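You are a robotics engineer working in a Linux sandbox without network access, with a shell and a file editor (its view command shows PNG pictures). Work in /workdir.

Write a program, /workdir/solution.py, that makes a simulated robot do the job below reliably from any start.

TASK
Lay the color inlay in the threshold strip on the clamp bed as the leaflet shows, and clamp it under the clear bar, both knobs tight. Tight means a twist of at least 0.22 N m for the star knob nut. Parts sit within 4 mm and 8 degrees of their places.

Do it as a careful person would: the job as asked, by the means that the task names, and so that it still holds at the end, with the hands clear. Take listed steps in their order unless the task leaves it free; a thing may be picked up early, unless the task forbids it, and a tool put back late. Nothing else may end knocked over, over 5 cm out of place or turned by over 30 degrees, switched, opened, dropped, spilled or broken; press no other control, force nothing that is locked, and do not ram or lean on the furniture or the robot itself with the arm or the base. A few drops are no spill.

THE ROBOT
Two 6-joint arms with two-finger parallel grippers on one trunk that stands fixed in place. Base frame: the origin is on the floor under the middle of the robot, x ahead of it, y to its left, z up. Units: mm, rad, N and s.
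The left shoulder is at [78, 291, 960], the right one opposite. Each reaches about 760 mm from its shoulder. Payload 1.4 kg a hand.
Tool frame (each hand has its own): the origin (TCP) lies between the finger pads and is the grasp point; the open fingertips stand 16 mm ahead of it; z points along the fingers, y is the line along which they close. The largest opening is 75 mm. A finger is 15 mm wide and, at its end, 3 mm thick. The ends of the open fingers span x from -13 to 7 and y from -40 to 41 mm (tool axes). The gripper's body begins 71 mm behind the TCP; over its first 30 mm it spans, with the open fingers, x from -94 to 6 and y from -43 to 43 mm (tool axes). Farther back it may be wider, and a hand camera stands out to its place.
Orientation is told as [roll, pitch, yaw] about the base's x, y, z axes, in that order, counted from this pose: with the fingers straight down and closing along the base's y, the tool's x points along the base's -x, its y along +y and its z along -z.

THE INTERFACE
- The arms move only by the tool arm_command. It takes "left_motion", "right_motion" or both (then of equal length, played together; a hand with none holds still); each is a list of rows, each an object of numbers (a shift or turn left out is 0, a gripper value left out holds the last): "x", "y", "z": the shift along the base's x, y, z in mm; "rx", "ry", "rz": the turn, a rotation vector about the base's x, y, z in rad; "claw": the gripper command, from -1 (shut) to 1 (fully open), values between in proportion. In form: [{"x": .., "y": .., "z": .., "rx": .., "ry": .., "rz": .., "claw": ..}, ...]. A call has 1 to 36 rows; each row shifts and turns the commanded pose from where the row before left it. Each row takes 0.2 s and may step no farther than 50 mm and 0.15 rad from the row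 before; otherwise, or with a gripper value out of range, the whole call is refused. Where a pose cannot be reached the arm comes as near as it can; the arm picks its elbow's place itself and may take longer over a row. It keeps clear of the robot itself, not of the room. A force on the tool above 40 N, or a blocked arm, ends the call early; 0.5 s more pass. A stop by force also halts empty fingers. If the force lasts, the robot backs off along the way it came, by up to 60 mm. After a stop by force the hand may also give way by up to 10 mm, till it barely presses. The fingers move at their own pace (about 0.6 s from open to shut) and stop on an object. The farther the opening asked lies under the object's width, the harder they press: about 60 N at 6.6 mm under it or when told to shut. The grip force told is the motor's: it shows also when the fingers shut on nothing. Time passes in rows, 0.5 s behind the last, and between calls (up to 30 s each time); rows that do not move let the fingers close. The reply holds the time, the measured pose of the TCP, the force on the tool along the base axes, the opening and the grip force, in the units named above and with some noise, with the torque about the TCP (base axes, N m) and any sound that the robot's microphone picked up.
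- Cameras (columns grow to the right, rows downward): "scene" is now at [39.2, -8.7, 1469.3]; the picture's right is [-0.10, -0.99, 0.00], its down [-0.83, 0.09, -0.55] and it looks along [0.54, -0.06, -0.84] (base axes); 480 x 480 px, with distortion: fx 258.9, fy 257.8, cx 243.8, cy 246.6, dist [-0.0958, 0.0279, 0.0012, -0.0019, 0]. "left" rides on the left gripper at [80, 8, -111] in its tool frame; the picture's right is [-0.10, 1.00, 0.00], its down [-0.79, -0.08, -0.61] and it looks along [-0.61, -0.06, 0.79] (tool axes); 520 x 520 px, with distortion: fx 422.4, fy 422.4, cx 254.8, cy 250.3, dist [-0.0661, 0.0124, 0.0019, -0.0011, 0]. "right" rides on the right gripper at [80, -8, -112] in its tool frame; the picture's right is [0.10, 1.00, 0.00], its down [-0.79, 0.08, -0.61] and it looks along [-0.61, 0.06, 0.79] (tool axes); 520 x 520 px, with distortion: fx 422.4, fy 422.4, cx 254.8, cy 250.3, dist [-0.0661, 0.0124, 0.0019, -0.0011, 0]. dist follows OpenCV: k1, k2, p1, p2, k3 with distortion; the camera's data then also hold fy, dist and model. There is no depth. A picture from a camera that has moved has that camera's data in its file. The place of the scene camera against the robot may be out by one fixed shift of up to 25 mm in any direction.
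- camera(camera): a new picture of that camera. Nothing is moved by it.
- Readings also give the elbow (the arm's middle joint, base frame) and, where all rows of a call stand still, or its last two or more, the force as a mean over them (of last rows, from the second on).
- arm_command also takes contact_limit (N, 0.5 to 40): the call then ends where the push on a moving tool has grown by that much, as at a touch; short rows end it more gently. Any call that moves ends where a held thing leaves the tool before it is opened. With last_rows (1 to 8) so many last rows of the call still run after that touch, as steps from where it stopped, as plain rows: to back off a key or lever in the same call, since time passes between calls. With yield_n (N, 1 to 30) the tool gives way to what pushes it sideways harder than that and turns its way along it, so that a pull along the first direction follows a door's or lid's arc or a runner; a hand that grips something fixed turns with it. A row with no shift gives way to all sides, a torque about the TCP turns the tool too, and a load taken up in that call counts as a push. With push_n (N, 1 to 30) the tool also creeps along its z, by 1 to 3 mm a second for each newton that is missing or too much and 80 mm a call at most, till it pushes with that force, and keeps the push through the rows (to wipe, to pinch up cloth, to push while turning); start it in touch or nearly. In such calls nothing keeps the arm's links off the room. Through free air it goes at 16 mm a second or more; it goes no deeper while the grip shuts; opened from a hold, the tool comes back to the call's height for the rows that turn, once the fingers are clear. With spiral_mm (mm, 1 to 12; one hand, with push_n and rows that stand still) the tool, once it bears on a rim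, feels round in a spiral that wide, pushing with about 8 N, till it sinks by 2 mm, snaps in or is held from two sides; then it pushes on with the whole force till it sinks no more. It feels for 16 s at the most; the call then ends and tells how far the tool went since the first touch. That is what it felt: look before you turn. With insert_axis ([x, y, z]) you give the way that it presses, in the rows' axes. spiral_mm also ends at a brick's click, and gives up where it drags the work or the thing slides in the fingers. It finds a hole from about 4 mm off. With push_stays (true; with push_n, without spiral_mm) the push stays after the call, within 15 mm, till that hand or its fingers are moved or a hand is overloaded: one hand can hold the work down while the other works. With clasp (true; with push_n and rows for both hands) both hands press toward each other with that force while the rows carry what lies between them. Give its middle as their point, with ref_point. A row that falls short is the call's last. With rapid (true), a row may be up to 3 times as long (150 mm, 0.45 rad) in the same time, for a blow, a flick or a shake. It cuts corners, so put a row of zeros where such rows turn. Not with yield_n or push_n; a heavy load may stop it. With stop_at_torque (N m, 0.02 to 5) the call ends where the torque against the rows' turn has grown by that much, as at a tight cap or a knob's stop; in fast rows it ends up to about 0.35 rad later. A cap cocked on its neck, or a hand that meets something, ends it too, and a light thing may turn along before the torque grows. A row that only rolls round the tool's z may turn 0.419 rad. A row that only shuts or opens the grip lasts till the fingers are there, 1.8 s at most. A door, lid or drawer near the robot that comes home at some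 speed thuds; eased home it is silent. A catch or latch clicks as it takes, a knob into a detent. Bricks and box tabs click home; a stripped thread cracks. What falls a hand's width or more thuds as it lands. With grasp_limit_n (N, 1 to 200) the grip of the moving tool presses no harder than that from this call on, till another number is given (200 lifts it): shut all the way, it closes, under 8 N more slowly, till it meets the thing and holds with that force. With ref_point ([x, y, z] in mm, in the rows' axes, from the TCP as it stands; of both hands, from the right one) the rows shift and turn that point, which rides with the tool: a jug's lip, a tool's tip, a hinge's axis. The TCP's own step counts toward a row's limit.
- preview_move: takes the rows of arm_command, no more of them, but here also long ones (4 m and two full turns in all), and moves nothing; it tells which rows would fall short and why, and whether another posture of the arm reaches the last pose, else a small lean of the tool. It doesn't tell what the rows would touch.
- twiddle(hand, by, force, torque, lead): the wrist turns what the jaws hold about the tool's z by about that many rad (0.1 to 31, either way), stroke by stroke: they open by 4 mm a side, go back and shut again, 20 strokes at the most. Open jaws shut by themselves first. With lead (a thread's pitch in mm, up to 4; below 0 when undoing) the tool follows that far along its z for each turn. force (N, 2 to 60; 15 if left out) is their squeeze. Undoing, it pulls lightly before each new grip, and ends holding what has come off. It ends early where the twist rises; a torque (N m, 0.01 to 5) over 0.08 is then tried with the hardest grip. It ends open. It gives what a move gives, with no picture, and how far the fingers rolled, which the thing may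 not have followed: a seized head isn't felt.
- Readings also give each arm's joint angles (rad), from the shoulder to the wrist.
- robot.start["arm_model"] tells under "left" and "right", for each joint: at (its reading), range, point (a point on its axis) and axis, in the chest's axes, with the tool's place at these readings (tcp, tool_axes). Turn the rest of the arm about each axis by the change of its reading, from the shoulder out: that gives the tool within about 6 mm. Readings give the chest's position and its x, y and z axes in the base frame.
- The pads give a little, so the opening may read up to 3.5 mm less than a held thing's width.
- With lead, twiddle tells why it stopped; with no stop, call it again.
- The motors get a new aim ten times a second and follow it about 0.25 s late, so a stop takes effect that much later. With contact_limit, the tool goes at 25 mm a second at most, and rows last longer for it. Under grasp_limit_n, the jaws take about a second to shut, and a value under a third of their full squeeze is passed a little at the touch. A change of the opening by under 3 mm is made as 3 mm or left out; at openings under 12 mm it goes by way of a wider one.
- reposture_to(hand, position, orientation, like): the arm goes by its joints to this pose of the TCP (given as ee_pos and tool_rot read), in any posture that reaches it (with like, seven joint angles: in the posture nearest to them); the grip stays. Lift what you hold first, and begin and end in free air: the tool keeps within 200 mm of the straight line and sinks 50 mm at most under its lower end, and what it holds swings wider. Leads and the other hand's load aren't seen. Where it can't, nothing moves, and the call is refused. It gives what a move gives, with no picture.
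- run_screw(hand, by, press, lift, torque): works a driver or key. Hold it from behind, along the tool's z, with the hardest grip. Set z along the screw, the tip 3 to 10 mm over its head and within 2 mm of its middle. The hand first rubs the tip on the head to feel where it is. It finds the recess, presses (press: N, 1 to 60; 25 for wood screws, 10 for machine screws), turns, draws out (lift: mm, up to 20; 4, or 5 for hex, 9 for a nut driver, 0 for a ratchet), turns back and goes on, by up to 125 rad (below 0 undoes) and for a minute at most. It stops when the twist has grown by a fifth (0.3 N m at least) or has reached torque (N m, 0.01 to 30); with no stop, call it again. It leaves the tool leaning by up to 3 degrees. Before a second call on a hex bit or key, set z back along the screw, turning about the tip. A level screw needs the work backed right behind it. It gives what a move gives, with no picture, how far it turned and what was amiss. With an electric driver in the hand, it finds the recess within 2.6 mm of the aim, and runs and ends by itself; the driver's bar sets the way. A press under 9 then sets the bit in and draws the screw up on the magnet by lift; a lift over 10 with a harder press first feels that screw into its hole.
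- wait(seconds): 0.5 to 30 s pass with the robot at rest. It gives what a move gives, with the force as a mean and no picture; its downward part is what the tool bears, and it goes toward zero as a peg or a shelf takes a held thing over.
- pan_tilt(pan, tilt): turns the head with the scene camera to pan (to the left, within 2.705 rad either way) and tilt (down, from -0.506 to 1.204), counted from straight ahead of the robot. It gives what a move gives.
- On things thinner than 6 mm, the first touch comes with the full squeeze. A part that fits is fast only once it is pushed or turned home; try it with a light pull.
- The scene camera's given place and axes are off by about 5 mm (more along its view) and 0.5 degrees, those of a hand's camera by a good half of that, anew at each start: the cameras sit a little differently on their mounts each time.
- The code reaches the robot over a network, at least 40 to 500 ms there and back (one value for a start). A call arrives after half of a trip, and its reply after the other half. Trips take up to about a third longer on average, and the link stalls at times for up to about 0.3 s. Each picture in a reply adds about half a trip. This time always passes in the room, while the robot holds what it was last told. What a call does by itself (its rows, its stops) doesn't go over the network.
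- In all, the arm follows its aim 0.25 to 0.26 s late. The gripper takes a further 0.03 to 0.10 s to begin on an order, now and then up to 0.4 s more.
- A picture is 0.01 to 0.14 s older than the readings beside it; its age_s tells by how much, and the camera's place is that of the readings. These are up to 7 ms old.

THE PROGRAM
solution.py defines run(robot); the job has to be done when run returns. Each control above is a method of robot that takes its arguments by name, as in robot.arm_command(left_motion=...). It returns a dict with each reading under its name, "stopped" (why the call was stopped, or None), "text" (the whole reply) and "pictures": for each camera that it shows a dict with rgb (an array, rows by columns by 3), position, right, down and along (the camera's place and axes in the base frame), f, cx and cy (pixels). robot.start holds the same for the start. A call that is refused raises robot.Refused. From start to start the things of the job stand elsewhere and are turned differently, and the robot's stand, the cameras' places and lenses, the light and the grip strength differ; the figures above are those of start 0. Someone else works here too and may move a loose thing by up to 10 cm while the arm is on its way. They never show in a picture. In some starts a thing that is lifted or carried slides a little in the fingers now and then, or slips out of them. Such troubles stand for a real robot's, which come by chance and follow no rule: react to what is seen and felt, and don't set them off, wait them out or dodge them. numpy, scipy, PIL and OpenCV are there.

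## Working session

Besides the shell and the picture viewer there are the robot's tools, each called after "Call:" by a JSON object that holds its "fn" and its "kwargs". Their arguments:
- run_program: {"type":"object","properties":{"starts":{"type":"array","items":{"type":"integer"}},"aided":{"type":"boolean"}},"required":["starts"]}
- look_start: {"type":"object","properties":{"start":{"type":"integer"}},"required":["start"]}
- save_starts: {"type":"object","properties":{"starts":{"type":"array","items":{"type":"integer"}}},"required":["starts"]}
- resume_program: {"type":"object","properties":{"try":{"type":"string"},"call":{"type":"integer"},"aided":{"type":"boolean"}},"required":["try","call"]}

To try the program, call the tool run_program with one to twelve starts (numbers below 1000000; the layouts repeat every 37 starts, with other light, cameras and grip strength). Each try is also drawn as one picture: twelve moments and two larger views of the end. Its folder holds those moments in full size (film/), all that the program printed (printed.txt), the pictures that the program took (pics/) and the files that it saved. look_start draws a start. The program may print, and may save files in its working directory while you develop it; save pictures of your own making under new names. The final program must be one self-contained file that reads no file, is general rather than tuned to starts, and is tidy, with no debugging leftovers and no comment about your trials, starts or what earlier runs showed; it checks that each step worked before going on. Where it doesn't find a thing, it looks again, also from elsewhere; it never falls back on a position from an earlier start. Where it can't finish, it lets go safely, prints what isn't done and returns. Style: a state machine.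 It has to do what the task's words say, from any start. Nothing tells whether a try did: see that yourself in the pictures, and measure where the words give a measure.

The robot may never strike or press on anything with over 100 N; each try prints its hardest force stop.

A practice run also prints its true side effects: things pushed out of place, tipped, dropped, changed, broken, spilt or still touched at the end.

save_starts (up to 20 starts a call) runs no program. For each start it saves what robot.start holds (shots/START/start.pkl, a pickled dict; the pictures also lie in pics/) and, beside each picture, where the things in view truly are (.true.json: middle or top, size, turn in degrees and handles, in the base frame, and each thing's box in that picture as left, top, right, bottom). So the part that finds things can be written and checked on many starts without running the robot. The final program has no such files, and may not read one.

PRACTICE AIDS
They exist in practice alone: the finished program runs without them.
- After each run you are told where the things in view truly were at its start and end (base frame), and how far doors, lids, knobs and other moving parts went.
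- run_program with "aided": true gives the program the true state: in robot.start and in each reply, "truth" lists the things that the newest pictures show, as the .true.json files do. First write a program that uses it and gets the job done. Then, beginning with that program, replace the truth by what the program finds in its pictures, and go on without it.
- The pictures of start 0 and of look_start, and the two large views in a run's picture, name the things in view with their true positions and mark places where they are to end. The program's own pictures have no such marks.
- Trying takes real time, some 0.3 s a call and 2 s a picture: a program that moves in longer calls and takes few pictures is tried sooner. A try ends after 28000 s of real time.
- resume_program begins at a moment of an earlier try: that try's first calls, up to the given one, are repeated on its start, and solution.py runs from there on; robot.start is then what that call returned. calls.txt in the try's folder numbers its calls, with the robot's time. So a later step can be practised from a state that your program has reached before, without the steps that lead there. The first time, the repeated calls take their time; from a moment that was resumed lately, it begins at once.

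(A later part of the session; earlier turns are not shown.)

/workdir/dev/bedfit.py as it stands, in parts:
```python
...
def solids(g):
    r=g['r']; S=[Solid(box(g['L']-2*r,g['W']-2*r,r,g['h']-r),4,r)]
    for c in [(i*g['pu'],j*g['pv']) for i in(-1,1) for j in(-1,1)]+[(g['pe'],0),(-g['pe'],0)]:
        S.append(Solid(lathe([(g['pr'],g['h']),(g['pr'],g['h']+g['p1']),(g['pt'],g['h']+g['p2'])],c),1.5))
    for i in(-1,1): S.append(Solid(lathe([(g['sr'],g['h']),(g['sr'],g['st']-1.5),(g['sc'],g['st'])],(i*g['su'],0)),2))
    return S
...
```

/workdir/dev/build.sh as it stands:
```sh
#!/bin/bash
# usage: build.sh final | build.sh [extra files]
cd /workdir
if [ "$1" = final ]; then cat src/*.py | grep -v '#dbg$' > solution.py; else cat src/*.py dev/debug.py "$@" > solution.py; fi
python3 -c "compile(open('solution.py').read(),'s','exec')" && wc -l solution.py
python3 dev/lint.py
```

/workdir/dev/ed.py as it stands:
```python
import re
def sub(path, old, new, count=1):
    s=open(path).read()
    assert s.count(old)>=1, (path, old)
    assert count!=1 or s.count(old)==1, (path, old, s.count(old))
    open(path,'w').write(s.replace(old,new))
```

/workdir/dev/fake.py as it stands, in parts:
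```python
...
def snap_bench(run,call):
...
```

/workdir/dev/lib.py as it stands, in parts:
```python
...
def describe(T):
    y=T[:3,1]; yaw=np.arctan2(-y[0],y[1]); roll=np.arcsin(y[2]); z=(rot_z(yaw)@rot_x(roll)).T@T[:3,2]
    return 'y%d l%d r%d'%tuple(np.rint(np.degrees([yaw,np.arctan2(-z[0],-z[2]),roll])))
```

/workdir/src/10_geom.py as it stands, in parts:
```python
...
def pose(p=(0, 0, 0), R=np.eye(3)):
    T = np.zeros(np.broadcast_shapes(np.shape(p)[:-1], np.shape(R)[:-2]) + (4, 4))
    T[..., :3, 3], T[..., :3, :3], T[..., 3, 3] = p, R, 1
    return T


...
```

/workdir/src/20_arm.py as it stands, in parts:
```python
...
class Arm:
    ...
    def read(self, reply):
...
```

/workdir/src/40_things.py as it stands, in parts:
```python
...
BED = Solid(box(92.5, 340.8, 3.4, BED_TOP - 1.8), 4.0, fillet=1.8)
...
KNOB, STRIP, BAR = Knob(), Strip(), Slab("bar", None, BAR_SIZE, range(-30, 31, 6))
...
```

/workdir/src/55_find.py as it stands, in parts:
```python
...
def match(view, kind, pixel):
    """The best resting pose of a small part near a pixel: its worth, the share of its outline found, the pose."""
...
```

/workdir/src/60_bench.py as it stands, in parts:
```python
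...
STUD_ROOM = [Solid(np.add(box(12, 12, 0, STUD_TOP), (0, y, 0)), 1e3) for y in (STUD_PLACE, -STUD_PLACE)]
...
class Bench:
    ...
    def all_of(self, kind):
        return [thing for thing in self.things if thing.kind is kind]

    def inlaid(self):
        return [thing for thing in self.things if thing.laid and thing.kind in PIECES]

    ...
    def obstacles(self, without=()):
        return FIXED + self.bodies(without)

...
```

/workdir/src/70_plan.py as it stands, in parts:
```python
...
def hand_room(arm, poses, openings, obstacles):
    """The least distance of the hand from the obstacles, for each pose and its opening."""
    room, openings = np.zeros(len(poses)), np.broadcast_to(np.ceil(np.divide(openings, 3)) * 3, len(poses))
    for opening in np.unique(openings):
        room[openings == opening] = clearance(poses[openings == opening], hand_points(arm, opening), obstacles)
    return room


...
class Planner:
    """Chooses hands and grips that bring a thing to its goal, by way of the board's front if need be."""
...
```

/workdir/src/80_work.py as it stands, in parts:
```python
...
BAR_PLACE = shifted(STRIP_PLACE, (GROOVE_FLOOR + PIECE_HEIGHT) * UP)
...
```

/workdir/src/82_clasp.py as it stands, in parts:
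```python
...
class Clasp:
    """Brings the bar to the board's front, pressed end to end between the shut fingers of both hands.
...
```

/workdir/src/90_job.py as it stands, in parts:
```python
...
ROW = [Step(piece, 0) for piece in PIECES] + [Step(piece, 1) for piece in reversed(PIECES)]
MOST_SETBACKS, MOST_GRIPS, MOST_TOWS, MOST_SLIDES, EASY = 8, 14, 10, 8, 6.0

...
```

```bash
cd /workdir && cat > dev/t_room.py <<'E'
import sys,re,glob
exec(open('/workdir/dev/fake.py').read())
for run in sys.argv[1:]:
    lines=open(f'/workdir/runs/{run}/dbg.txt').read().split('\n')
    call=None
    for i,l in enumerate(lines):
        m=re.match(r"STATE FETCH.* call (\d+)",l)
        if m: call=int(m.group(1))
        if re.match(r'clasp [0-9]',l) and not lines[i+1].startswith(('tow','STATE')):
            b=snap_bench(run,call); bar=b.all_of(BAR)[0]
            c=Clasp(b,Planner(b,bar,BAR_PLACE))
            way=c.way(c.landing); inlay=[(t.kind.solids[0],t.T) for t in b.inlaid()]
            out=[]
            for arm,hold in zip(b.arms,c.holds):
                P=np.array([way[0]@hold@pose((-g,0,0)) for g in (0,9)])
                out.append((describe(hold),np.round(hand_room(arm,P,0,inlay),1),np.round(hand_room(arm,P,0,[(s,np.eye(4)) for s in (BED,*STUD_ROOM)]),1),np.round(hand_room(arm,P,0,b.obstacles([bar])),1)))
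            print(run,call,round(c.cost,2),np.round(bar.middle),*out)
E
python3 dev/t_room.py 048_start83 049_start83 049_start120 049_start94 049_start148 049_start118 049_start123 048_start111 048_start57 2>&1 | tail -20
```

```text
048_start83 662 4.43 [ 128. -162.    6.] ('y0 l0 r-55', array([17.1, 17.7]), array([12.2, 13.4]), array([9.6, 9.6])) ('y180 l0 r30', array([60., 60.]), array([60., 60.]), array([2., 2.]))
049_start83 658 4.75 [ 129. -161.    6.] ('y0 l0 r-58', array([14.3, 14.3]), array([8.4, 8.4]), array([8.4, 8.4])) ('y180 l0 r30', array([60., 60.]), array([60., 60.]), array([2., 2.]))
049_start120 643 4.69 [ 129. -163.    6.] ('y0 l0 r-55', array([16.9, 16.9]), array([13.4, 13.4]), array([9.6, 9.6])) ('y180 l0 r30', array([60., 60.]), array([58., 60.]), array([2., 2.]))
049_start94 766 7.51 [180.  78.  -6.] ('y0 l0 r-53', array([47.6, 49.4]), array([30.2, 30.2]), array([2.2, 2.2])) ('y180 l0 r45', array([42.6, 43. ]), array([20.7, 20.7]), array([2.1, 2.1]))
049_start148 664 3.82 [156. -36.  -6.] ('y0 l0 r-50', array([21.5, 21.5]), array([11.2, 11.2]), array([2.2, 2.2])) ('y180 l0 r42', array([33.5, 33.5]), array([30.8, 30.8]), array([2.1, 2.1]))
049_start118 606 3.82 [163. -69.  -6.] ('y0 l0 r-50', array([29.9, 29.9]), array([11.2, 11.2]), array([2.2, 2.2])) ('y180 l0 r42', array([39. , 38.9]), array([37.3, 37.2]), array([2.2, 2.2]))
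049_start123 681 3.52 [121. -39.   6.] ('y0 l0 r-48', array([14.2, 22.7]), array([11.7, 11.7]), array([2., 2.])) ('y180 l0 r33', array([49.9, 49.9]), array([31.5, 31.2]), array([1.9, 1.9]))
048_start111 664 3.86 [159. -36.  -6.] ('y0 l0 r-50', array([24.2, 24.1]), array([11.2, 11.2]), array([2.2, 2.2])) ('y180 l0 r42', array([36.6, 36.9]), array([33.4, 34.9]), array([2.2, 2.2]))
048_start57 670 3.86 [173. 108.  -6.] ('y0 l0 r-50', array([54.6, 60. ]), array([31.5, 31.5]), array([2.3, 2.3])) ('y180 l0 r48', array([35.6, 35.6]), array([19.3, 19.3]), array([2., 2.]))
```

```bash
cd /workdir && awk '/STATE INSPECT/{f=1} f' runs/049_start99/dbg.txt | awk "/STATE FIND \('knob/{c++} c==3{exit} 1" | grep -Ev 'lies|inlay|^     move' | cut -c1-150 | head -90
```

```text
STATE INSPECT ('bar', 0) call 451 t=964 cpu=58 rss=226
look 87 right (0.97, 257) at [ -7.2  59.3 140. ] moved [-0.3  0.4  0.1 -0.  -0.1 -0. ]
look 88 right (0.96, 279) at [ -8.4 -62.5 134. ] moved [-0.4 -0.2 -0.  -0.1  0.  -0. ]
STATE CHOOSE ('bar', 0) call 455 t=973 cpu=60 rss=226
STATE FIND ('bar', 0) call 455 t=973 cpu=60 rss=226
STATE FETCH ('bar', 0) call 455 t=973 cpu=60 rss=226
clasp 1.55 [-123.3   45.     3.3] 12.07 ['y0 l0 r-5', 'y180 l0 r5']
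STATE TAKE ('bar', 0) call 455 t=973 cpu=64 rss=226
plan bar right 0.29 y-90 l12 r0 [100.4  -0.4  24. ] 46.0
look 89 right (0.94, 60) at [99.  -0.8 71.3] moved [-0.5  0.1 -0.1  0.   0.1  0. ]
  way 0 0.95 115 0.03 [100.4  -0.    0.1] 0.02
plan bar right 0.3 y-90 l12 r0 [100.4  -0.5  23.9] 46.0
     press [-0.6 -0.1 -0.5 -0.1 -0.  -0. ]
  at grip [-0.4 -0.1 -0.1 -0.1 -0.  -0. ]
  closed 33.3 [-0.2 -0.1 -0.1 -0.1  0.  -0.2]
look 90 right (0.98, 41) at [97.3 -2.2 51.4] moved [-0.1 -0.2 -0.3 -0.   0.  -0.1]
  held 1.0 57 moved [ 0.3 -0.2 -0.9  0.   0.  -0.1] opening 33.3
  laying cost 0.04
STATE LAY ('bar', 0) call 465 t=1000 cpu=69 rss=226
look 91 right (0.87, 78) at [ 1.8  3.2 99.7] moved [ 0.8 -0.   0.2  0.1 -0.1 -0. ]
look 92 left (0.83, 180) at [ 10.1 209.2 254.4] moved [ 0.3 -0.6  0.8 -0.2  0.1 -0. ]
  held 0.82 121 moved [-0.4  0.  -0.1 -0.   0.1  0.1] opening 33.3
look 93 right (0.92, 69) at [-0.8  0.7 87.6] moved [ 0.6  0.1 -0.3  0.1 -0.  -0. ]
look 94 left (0.82, 177) at [ 10.1 209.2 254.4] moved [ 0.2 -0.5  0.4 -0.1  0.  -0. ]
  held 0.86 128 moved [ 1.5 -0.   0.3  0.   0.1 -0. ] opening 33.3
  over [-1.  -1.1 23.8  0.3  0.1 -0.1]
     press [ 0.1 -0.3 -2.3  0.   0.1 -0.1]
  ends [ 150.3   -0.2    9.9 -149.7    0.4    9.9]
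look 95 right (0.98, 58) at [ 0.3  1.7 73.4] moved [-0.2  0.2  0.4 -0.  -0.   0.1]
look 96 left (0.79, 169) at [ 10.1 209.1 254.4] moved [ 0.1 -0.5  0.3 -0.1  0.  -0.1]
  held 0.81 125 moved [-0.1  0.   0.1  0.   0.1  0. ] opening 33.3
  ends [ 150.1    0.3   10.3 -149.9    0.4    8.6]
STATE CHECK ('bar', 0) call 483 t=1044 cpu=71 rss=226
look 97 right (0.85, 315) at [  -1.9 -178.7  127.5] moved [ 0.3 -0.5 -0.1 -0.1  0.   0. ]
look 98 left (0.97, 284) at [-11.4 175.5 132.9] moved [ 0.1  0.3  0.1 -0.  -0.1  0. ]
  bar 0.9 303 [0.3 1.2 8.7 0.2 1.2 9.3]
look 99 right (0.91, 124) at [   0.9 -108.9  118.1] moved [-0.1 -0.5  0.1 -0.   0.  -0. ]
     press [-2.1 -0.3  7.4 -0.2  0.5  0.2]
  tamped [   0.  -106.6   53.1] y-90 l0 r0 7.37
look 100 left (0.88, 189) at [  2.4 110.3 118.5] moved [ 1.2  0.1 -0.  -0.2  0.5  0. ]
     press [-1.7  1.3  8.1  0.   0.2  0.1]
  tamped [ -0.  106.6  53.1] y-135 l0 r0 8.13
SETBACK the bar does not lie in its place
STATE RECOVER ('bar', 0) call 509 t=1117 cpu=73 rss=226
STATE CHOOSE ('bar', 0) call 511 t=1119 cpu=73 rss=226
STATE FIND ('bar', 0) call 511 t=1119 cpu=73 rss=226
STATE FETCH ('bar', 0) call 511 t=1119 cpu=73 rss=226
STATE TAKE ('bar', 0) call 511 t=1119 cpu=76 rss=226
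plan bar right 0.02 y90 l0 r0 [ 0.2 -0.  72.9] 46.0
look 101 right (0.9, 176) at [ -1.1  -4.5 118.8] moved [-0.1 -0.4 -0.2 -0.1  0.  -0.1]
  way 0 0.0 0 0.0 [0.2 1.2 0. ] 0.0
  propped 0.99 137 [ 0.2  1.3 50.4] 0.16
plan bar right 0.02 y90 l0 r0 [ 0.2  0.  73.2] 46.0
     press [ 0.5  0.7  0.3 -0.  -0.2  0.2]
  at grip [ 1.2  1.5  0.   0.  -0.3  0.2]
  closed 33.3 [ 0.6  1.4 -1.5 -0.1  0.   0.3]
look 102 right (1.0, 113) at [  2.4   2.4 104.7] moved [ 0.4 -0.1  0.2  0.1  0.   0. ]
  held 1.0 70 moved [-0.  -0.4  1.5 -0.   0.1 -0.1] opening 33.3
  laying cost 0.0
STATE LAY ('bar', 0) call 522 t=1151 cpu=81 rss=226
look 103 right (0.99, 103) at [-1.5  0.5 97.3] moved [-1.1  0.4 -0.1  0.   0.2  0.1]
look 104 left (0.97, 145) at [ 19.4 193.5 156.8] moved [ 0.6 -0.3  0.2 -0.  -0.1  0. ]
  held 0.99 141 moved [ 1.  -0.1  0.9  0.  -0.1  0. ] opening 33.3
look 105 right (1.0, 95) at [-0.8  1.  89.9] moved [0.1 0.2 0.2 0.1 0.1 0.1]
look 106 left (0.96, 145) at [ 19.4 193.4 156.8] moved [ 0.4 -0.3  0.2 -0.  -0.1 -0. ]
  held 0.99 141 moved [ 0.2  0.1 -0.8 -0.   0.1  0. ] opening 33.3
  over [-1.1 -0.3 26.   0.2  0.4  0.1]
     press [-0.7  0.2 -1.2 -0.   0.2  0.1]
  ends [ 149.8   -0.5   11.  -150.2   -0.9   11. ]
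look 107 right (0.92, 65) at [-0.1  1.7 64.5] moved [-0.1  0.2 -0.1  0.   0.   0.1]
look 108 left (0.84, 140) at [ 19.3 193.  156.9] moved [ 0.2 -0.7  0.2 -0.  -0.1 -0. ]
  held 0.97 149 moved [-0.2  0.  -0.1 -0.  -0.1 -0.1] opening 33.3
  ends [ 149.5   -0.     0.8 -150.5   -0.3    0.5]
STATE CHECK ('bar', 0) call 541 t=1185 cpu=83 rss=226
look 109 right (0.98, 288) at [  -7.3 -177.9  128.1] moved [ 0.4 -0.6  0.2  0.   0.   0.1]
look 110 left (0.98, 280) at [-14.1 175.5 131. ] moved [ 0.2  0.4 -0.1  0.  -0.1  0. ]
  bar 0.73 262 [-0.4  0.4  0.8 -1.5  0.4  5.4]
look 111 right (0.93, 130) at [   2.9 -106.4  117.6] moved [-0.1 -0.3 -0.  -0.   0.  -0. ]
     press [-4.8 -2.3 -1.1 -0.5  0.8  0.2]
  tamped [   0.  -106.6   53.1] y-90 l0 r0 -1.07
look 112 left (0.88, 184) at [  0.1 111.4 116.8] moved [ 0.2  0.1  0.1 -0.   0.2  0. ]
     press [-2.8  0.5 -0.5  0.3  0.7 -0. ]
  tamped [ -0.  106.6  53.1] y-135 l0 r0 -0.45
STATE CHOOSE ('bar', 0) call 567 t=1258 cpu=86 rss=226
STATE FIND ('knob', 0) call 567 t=1258 cpu=86 rss=226
STATE TAKE ('knob', 0) call 567 t=1258 cpu=86 rss=226
plan knob left 17.74 y8 l-24 r0 [-62.5 458.2  15.5] 46.58
look 113 left (0.85, 29) at [-63.6 457.6  58.7] moved [ 0.1 -0.5 -0.2 -0.  -0.  -0.1]
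  found knob 9.6 [-54.8 458.9  -0.5] -173.16 179.82
  refit 0.82 27 [ 1.7 -0.3  0.   0.  -0.   0.2] [(0.79, 26)]
```

```bash
cd /workdir && cat src/20_arm.py | sed -n 150,341p
```

```text
    return np.add(a, np.outer(shares, np.subtract(b, a)))


def eased(count):
    """Shares of a way for count rows, with a gentle start and end."""
    speed = np.minimum(1, np.minimum(np.arange(1, count + 1), np.arange(count, 0, -1)) / 3)
    return np.cumsum(speed) / speed.sum()


class Lag:
    """By how much each joint stays behind its aim, learnt from the moves through free air.

    There is a sag that changes slowly with posture and load, and a drag against the way that the
    joint last went, which grows up to the joint's friction.
    """

    def __init__(self):
        self.sag, self.friction, self.drag = np.zeros(6), FRICTION, np.zeros(6)
        self.covariance = np.array([np.diag([0.003, friction / 2]) ** 2 for friction in FRICTION])

    def follow(self, change):
        self.drag = np.clip(self.drag + change, -self.friction, self.friction)
        self.covariance[:, 0, 0] += 2e-5 * abs(change).max()

    def load_changed(self):
        self.covariance[:, 0, 0] += 0.015 ** 2

    def unload(self):
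        self.sag = np.zeros(6)
        self.load_changed()

    def learn(self, lag):
        share = self.drag / self.friction
        slope = np.c_[np.ones(6), share]
        spread = (self.covariance * slope[:, None]).sum(axis=2)
        gain = spread / ((spread * slope).sum(axis=1, keepdims=True) + 0.002 ** 2)
        self.covariance -= gain[:, :, None] * spread[:, None]
        self.covariance += np.diag([0.0008, 0.0002]) ** 2
        sag, friction = gain.T * (lag - self.sag - self.drag)
        self.sag = np.clip(self.sag + sag, -MOST_SAG, MOST_SAG)
        self.friction = np.clip(self.friction + friction, FRICTION / 3, FRICTION * 3)
        self.drag = share * self.friction


class Stopped(Setback):
    """The robot ended a move early."""


def play(parts, rest=1, opening=None, **options):
    """Sends one arm, or both together, through their aims, which are joint angles."""
    motions = {arm.name + "_motion": arm.rows(aims, rest) for arm, aims in parts.items()}
    for rows in motions.values():
        if opening is not None:
            rows[0]["claw"] = float(np.clip(2 * opening / FULL_OPENING - 1, -1, 1))
    for first in range(0, len(rows), 36):
        some = {name: rows[first:first + 36] for name, rows in motions.items()}
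        reply = next(iter(parts)).robot.arm_command(**some, **options)
        for arm in parts:
            arm.read(reply)
        if reply["stopped"] or "hand out of reach" in reply["text"]:
            for arm in parts:
                arm.aim, arm.lag.drag = arm.q, np.zeros(6)
                arm.lag.load_changed()
                arm.dead_ends += [arm.q] * (f"{arm.name} hand out of reach" in reply["text"])
            raise Stopped(f"a move was {reply['stopped'] or 'cut short'}")


class Arm:
    """Moves one arm through true poses on the bench, making up for the lag of its joints."""

    def __init__(self, robot, name):
        self.robot, self.name = robot, name
        self.side = 1 if name == "right" else -1
        self.model, self.lag = Calibration(self.side, np.eye(4)), Lag()
        self.q = np.delete(robot.start[name + "_joint angles"], 2)
        self.read(robot.start)
        self.aim = self.q
        self.told_mount = inverse(forward(self.side, self.q)) @ View(robot.start["pictures"][name]).told
        self.mount = self.told_mount
        self.held, self.in_hand, self.dead_ends = None, None, []

    def read(self, reply):
        R = Rotation.from_euler("xyz", reply[self.name + "_tool_rot"]).as_matrix()
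        q = backward(self.side, pose(reply[self.name + "_ee_pos"], R @ FINGERS_DOWN))[0]
        self.model.moved(q - self.q)
        self.q = q
        self.opening = float(reply[self.name + "_grip_width"])
        self.moment = np.array(reply[self.name + "_moment"], float)
        trace(self, reply)  #dbg

    @property
    def tool(self):
        return self.model.tool(self.q)

    def crowding(self, q):
        """A cost for postures with the hand near the robot's own stand, or near where the arm has fallen short."""
        beyond = apply(forward(self.side, q), HAND_BALLS[:, :3])[..., ::2] - STAND_FRONT_TOP
        room = np.linalg.norm(np.maximum(beyond, 0), axis=-1) + np.minimum(beyond.max(axis=-1), 0) - HAND_BALLS[:, 3]
        shortfalls = sum(abs(q - end).max(axis=-1) < 0.3 for end in self.dead_ends)
        return 0.4 * np.maximum(16 - room.min(axis=-1), 0) + 4 * shortfalls

    def joints(self, poses):
        """Joint angles for true poses; where the arm falls just short of one, the hand leans out a little."""
        places, q, reached = poses[..., :3, 3], 0.0, np.zeros(poses.shape[:-2], bool)
        axes = unit(np.cross(places - apply(self.model.base, shoulder(self.side)), UP))
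        for lean in degrees(0, 6, 0.5):
            leaning, reachable = self.model.joints(pose(places, rot_exp(lean * axes) @ poses[..., :3, :3]), 0.0)
            q, reached = np.where(reached[..., None], q, leaning), reached | reachable
            if reached.all():
                return q
        raise Setback(f"the {self.name} arm does not reach there")

    def rows(self, aims, rest):
        """The rows of a call that goes through the aims, which are joint angles, and then stands still."""
        aims = np.array([self.aim, *aims, *[aims[-1] if len(aims) else self.aim] * rest])
        for change in np.diff(aims, axis=0):
            self.lag.follow(change)
        self.aim, poses = aims[-1], forward(self.side, aims)
        return [dict(zip(("x", "y", "z", "rx", "ry", "rz"), step)) for step in offset(poses[1:], poses[:-1]).tolist()]

    def play(self, aims, rest=1, opening=None, **options):
        play({self: aims}, rest, opening, **options)

    def sampled(self, way, step):
        """As few points on way(shares), a curve of joint angles, as the step in mm allows."""
        for count in itertools.count(2):
            aims = way(np.r_[0, eased(count)])
            x = offset(forward(self.side, aims[1:]), forward(self.side, aims[:-1]))
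            shift, turn = np.linalg.norm(x.reshape(-1, 2, 3), axis=2).max(axis=0)
            if shift < step and turn < min(0.12, step / 80):
                return aims[1:]

    def sweep(self, way, step=42.0, opening=None):
        self.play(self.sampled(way, step), 2, opening)
        self.lag.learn(self.aim - self.q)

    def slopes(self, q):
        """How the fingertips shift and turn with each joint."""
        tips = forward(self.side, q + 1e-5 * np.eye(7, 6)) @ pose(FINGER_LENGTH * UP)
        return offset(tips[:6], tips[6]) / 1e-5

    def way_to(self, T, step, force=(0, 0, 0)):
        """Aims that take up the joints' friction and then lead to the true pose T, to push there with a force."""
        end = self.joints(T)
        drag = self.lag.friction * np.clip((end - self.q) / 0.002, -1, 1)
        start = self.aim - self.lag.drag + drag
        end = end + self.lag.sag + drag + self.slopes(end)[:, :3] @ force / STIFFNESS
        return [start, *self.sampled(lambda shares: between(start, end, shares), step)]

    def move(self, T, step=6.0, opening=None):
        """A short, fine move through free air."""
        self.play(self.way_to(T, step), 1, opening)
        self.lag.learn(self.aim - self.q)
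        log("     move", show(offset(self.tool, T)), "sag", self.lag.sag * 1000, self.lag.friction * 1000)  #dbg

    def settle(self, T, within=0.7, axes=(1, 1, 0.5), tries=4):
        for _ in range(tries):
            self.move(T)
            error = offset(self.tool, T)
            if np.linalg.norm(error[:3] * axes) < within and np.linalg.norm(error[3:]) < 0.012:
                return
        if np.linalg.norm(error[:3]) > 6:
            self.lag.unload()
            raise Setback(f"something is in the way of the {self.name} hand")

    def press(self, T, force=(0, 0, 0), step=3.0):
        """Heads for T, where the hand is to meet something and push on it; returns how far it ends from T."""
        self.play(self.way_to(T, step, force), 2)
        log("     press", show(offset(self.tool, T)))  #dbg
        return offset(self.tool, T)

    def way_along(self, poses, forces):
        """Aims that lead the tool through true poses, a row for each, pushing with one force or one for each."""
        joints = self.joints(poses)
        drags = self.lag.friction * np.clip(np.gradient(joints, axis=0) / 0.002, -1, 1)
        forces = np.broadcast_to(forces, (len(joints), 3))
        return joints + self.lag.sag + drags + [self.slopes(q)[:, :3] @ f / STIFFNESS for q, f in zip(joints, forces)]

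    def follow(self, poses, forces=(0, 0, 0), rest=1, **options):
        self.play(self.way_along(poses, forces), rest, **options)

    def relax(self, opening=None, down=0.0):
        """Takes all strain but a downward force out of the joints, so that the hand stays put when it then lets go."""
        aim = self.q + self.lag.sag - down * self.slopes(self.q)[:, 2] / STIFFNESS
        self.play(between(self.aim, aim, (0.5, 1)))
        self.lag.drag = np.zeros(6)
        if opening is not None:
            self.play([], opening=opening, grasp_limit_n=200)

    def set_opening(self, opening, force=200):
        self.play([], opening=opening, grasp_limit_n=force)
        self.play([], rest=2)
```

```bash
cd /workdir && python3 - <<'E'
exec(open('dev/ed.py').read())
sub('src/90_job.py', "= 8, 14, 10, 8, 6.0", "= 8, 14, 10, 12, 6.0")
E
mkdir -p bak/14 && cp src/*.py bak/14/ && dev/build.sh final; python3 dev/lint.py solution.py u; echo "--- long lines:"; awk 'length>120' solution.py | wc -l; echo "--- leftovers:"; grep -nEi 'dbg|log\(|peek|snapshot|record\(|trace\(|truth|open\(|pickle|trial|start [0-9]|run [0-9]|TODO|print\(|import ' solution.py; sed -n 1,16p solution.py; echo; grep -n '^ *#' solution.py | cut -c1-140
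```

```text
2855 solution.py
unused def choose
unused def adjust
unused def inspect
unused def find
unused def fetch
unused def lay
unused def check
unused def tighten
unused def recover
unused def retire
unused local outside in alike
--- long lines:
0
--- leftovers:
3:import collections
4:import contextlib
5:import enum
6:import functools
7:import itertools
8:import math
10:import cv2
11:import numpy as np
12:from scipy.optimize import least_squares
13:from scipy.spatial import ConvexHull
14:from scipy.spatial.transform import Rotation
53:def rot_log(R):
93:    turn = rot_log(T[..., :3, :3] @ np.swapaxes(origin[..., :3, :3], -1, -2))
538:    logs = np.log(colour + 4)
1355:    return np.log((colour[..., 0] + 4) / (colour[..., 1] + 4))
1359:    return np.log((colour[..., 0] + 4) / (colour[..., 2] + 4))
1504:        pixels = math.sqrt(np.trace(J @ doubt @ J.T)) * view.focal[0] / np.linalg.norm(point - view.T[:3, 3])
2673:        print(f"Not done: {', '.join(left)} ({self.trouble})." if left else "The inlay is laid and clamped.")
"""Lays the colour inlay in the threshold strip and clamps it under the clear bar."""

import collections
import contextlib
import enum
import functools
import itertools
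import math

import cv2
import numpy as np
from scipy.optimize import least_squares
from scipy.spatial import ConvexHull
from scipy.spatial.transform import Rotation



17:# ----------------------------------------------------------------- geometry
193:# ----------------------------------------------------------------- the arms
531:# ----------------------------------------------------------------- pictures
654:# ----------------------------------------------------------------- the things of the job
655:# The bench frame has the base's axes, and its origin on the board under the middle of the bed.
656:# Each thing's own frame has its length along x and its origin in the middle of its underside.
676:# The leaflet's pattern, in the order of laying: for the left half of the groove, each piece's
677:# middle and the ends of its far and near sides. The right half is the same, turned half round.
686:# Hues of level faces against the board's wood, and what is added on a side, over wood or table.
737:        # Slanted sides would squeeze out of a grip, unless one pad lies flat and the other on the corner opposite.
822:# One finger, with y counted outward from its pad.
834:# ----------------------------------------------------------------- fitting shapes to pictures
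960:# ----------------------------------------------------------------- finding loose parts
1297:# ----------------------------------------------------------------- the bench
1695:# ----------------------------------------------------------------- planning grips
1920:# ----------------------------------------------------------------- handling
2343:# ----------------------------------------------------------------- the bar behind the bed
2534:# ----------------------------------------------------------------- tightening
2640:# ----------------------------------------------------------------- the state machine
```

```bash
cd /workdir && python3 - <<'E'
import symtable, builtins, importlib.util
src=open('solution.py').read()
spec=importlib.util.spec_from_file_location('s','solution.py'); m=importlib.util.module_from_spec(spec); spec.loader.exec_module(m)
def walk(t):
    for s in t.get_symbols():
        if s.is_global() and s.is_referenced() and not hasattr(m,s.get_name()) and not hasattr(builtins,s.get_name()):
            print('undefined',s.get_name(),'in',t.get_name())
    for c in t.get_children(): walk(c)
walk(symtable.symtable(src,'s','exec')); print('checked')
E
grep -h '#dbg$' src/*.py | grep -v '^ *log(' | cut -c1-150; grep -n pinned solution.py; md5sum solution.py
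```

```text
undefined centre in top
undefined y in top
undefined row in top
undefined x in top
undefined u in top
undefined v in top
undefined z in top
undefined solid in top
undefined lean in top
undefined piece in top
checked
        trace(self, reply)  #dbg
            record(view, "scene")  #dbg
        view.pinned, before = fit is not None and fit.count >= 25 and fit.share > 0.55, arm.tool  #dbg
        record(view, arm.name, arm)  #dbg
            [peek(bench, arm) for arm in bench.arms[:1]]  #dbg
            snapshot(self, state)  #dbg
                isinstance(trouble, Setback) or log("CRASH", __import__("traceback").format_exc())  #dbg
1463:        """A picture from the hand, its place pinned down by the bed and board where they show."""
01881b6f06e308be43c4e3e3b288b2db  solution.py
```

Call:
{"fn": "run_program", "kwargs": {"starts": [157,89]}}

```text
start 157: the program ran to its end; ended at 2957 s after 1457 calls; force stops 0; side effects: none; picture: runs/050_start157/film.png
truly, at the start (base frame, mm): grooved threshold strip middle [432.0, -58.0, 758.0], turned -80.0 degrees; blue inlay piece middle [574.0, 330.0, 758.0], turned -115.0 degrees; blue inlay piece middle [543.0, -324.0, 758.0], turned 3.0 degrees; brown inlay piece middle [612.0, -340.0, 758.0], turned 84.0 degrees; brown inlay piece middle [372.0, -395.0, 751.0], turned 107.0 degrees; green inlay piece middle [473.0, -398.0, 758.0], turned 121.0 degrees; green inlay piece middle [431.0, 317.0, 758.0], turned 180.0 degrees; pink inlay piece middle [445.0, 392.0, 754.0], turned 29.0 degrees; pink inlay piece middle [660.0, 315.0, 758.0], turned -128.0 degrees; black inlay piece middle [619.0, 243.0, 758.0], turned -127.0 degrees; black inlay piece middle [437.0, -312.0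, 758.0], turned -86.0 degrees; clear pressure bar middle [703.0, -180.0, 758.0], turned -104.0 degrees; star knob nut middle [438.0, 243.0, 763.0], turned -67.0 degrees; star knob nut middle [448.0, -249.0, 763.0], turned 6.0 degrees
truly, at the end (base frame, mm): grooved threshold strip middle [567.0, -20.0, 778.0], turned -90.0 degrees; blue inlay piece middle [567.0, -7.0, 787.0], turned -92.0 degrees; blue inlay piece middle [566.0, -32.0, 787.0], turned -91.0 degrees; brown inlay piece middle [567.0, 18.0, 787.0], turned 90.0 degrees; brown inlay piece middle [567.0, -57.0, 787.0], turned -91.0 degrees; green inlay piece middle [567.0, -81.0, 787.0], turned -90.0 degrees; green inlay piece middle [567.0, 42.0, 787.0], turned 90.0 degrees; pink inlay piece middle [566.0, -104.0, 787.0], turned -90.0 degrees; pink inlay piece middle [568.0, 65.0, 787.0], turned 90.0 degrees; black inlay piece middle [568.0, 86.0, 787.0], turned 90.0 degrees; black inlay piece middle [566.0, -125.0, 787.0], turned -90.0 degrees; clear pressure bar middle [567.0, -21.0, 799.0], turned -90.0 degrees; star knob nut middle [567.0, 132.0, 817.0], turned -113.0 degrees; star knob nut middle [566.0, -172.0, 817.0], turned -80.0 degrees
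The inlay is laid and clamped.

start 89: the program ran to its end; ended at 2195 s after 906 calls; force stops 0; side effects: none; picture: runs/050_start89/film.png
truly, at the start (base frame, mm): grooved threshold strip middle [381.0, 64.0, 758.0], turned 86.0 degrees; blue inlay piece middle [393.0, 304.0, 758.0], turned -63.0 degrees; blue inlay piece middle [494.0, -334.0, 758.0], turned -52.0 degrees; brown inlay piece middle [649.0, -193.0, 758.0], turned 57.0 degrees; brown inlay piece middle [329.0, -207.0, 752.0], turned 43.0 degrees; green inlay piece middle [584.0, -277.0, 758.0], turned -137.0 degrees; green inlay piece middle [360.0, 384.0, 758.0], turned -24.0 degrees; pink inlay piece middle [386.0, 448.0, 752.0], turned 10.0 degrees; pink inlay piece middle [524.0, 412.0, 758.0], turned -25.0 degrees; black inlay piece middle [479.0, 325.0, 758.0], turned 145.0 degrees; black inlay piece middle [411.0, -375.0, 756.0], turned 61.0 degrees; clear pressure bar middle [617.0, 30.0, 758.0], turned -90.0 degrees; star knob nut middle [549.0, 343.0, 763.0], turned -76.0 degrees; star knob nut middle [411.0, -192.0, 763.0], turned -71.0 degrees
truly, at the end (base frame, mm): grooved threshold strip middle [517.0, 31.0, 778.0], turned -90.0 degrees; blue inlay piece middle [517.0, 42.0, 787.0], turned -90.0 degrees; blue inlay piece middle [517.0, 17.0, 787.0], turned 89.0 degrees; brown inlay piece middle [517.0, 68.0, 787.0], turned 90.0 degrees; brown inlay piece middle [517.0, -6.0, 787.0], turned -90.0 degrees; green inlay piece middle [517.0, -30.0, 787.0], turned -90.0 degrees; green inlay piece middle [517.0, 92.0, 787.0], turned 90.0 degrees; pink inlay piece middle [517.0, -54.0, 787.0], turned -90.0 degrees; pink inlay piece middle [517.0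, 116.0, 787.0], turned -90.0 degrees; black inlay piece middle [518.0, 136.0, 787.0], turned 90.0 degrees; black inlay piece middle [516.0, -75.0, 787.0], turned -90.0 degrees; clear pressure bar middle [517.0, 31.0, 799.0], turned 90.0 degrees; star knob nut middle [517.0, 182.0, 817.0], turned 95.0 degrees; star knob nut middle [516.0, -122.0, 817.0], turned 75.0 degrees; folded crew t-shirt middle [521.0, -759.0, 769.0], turned -89.0 degrees
The inlay is laid and clamped.
```

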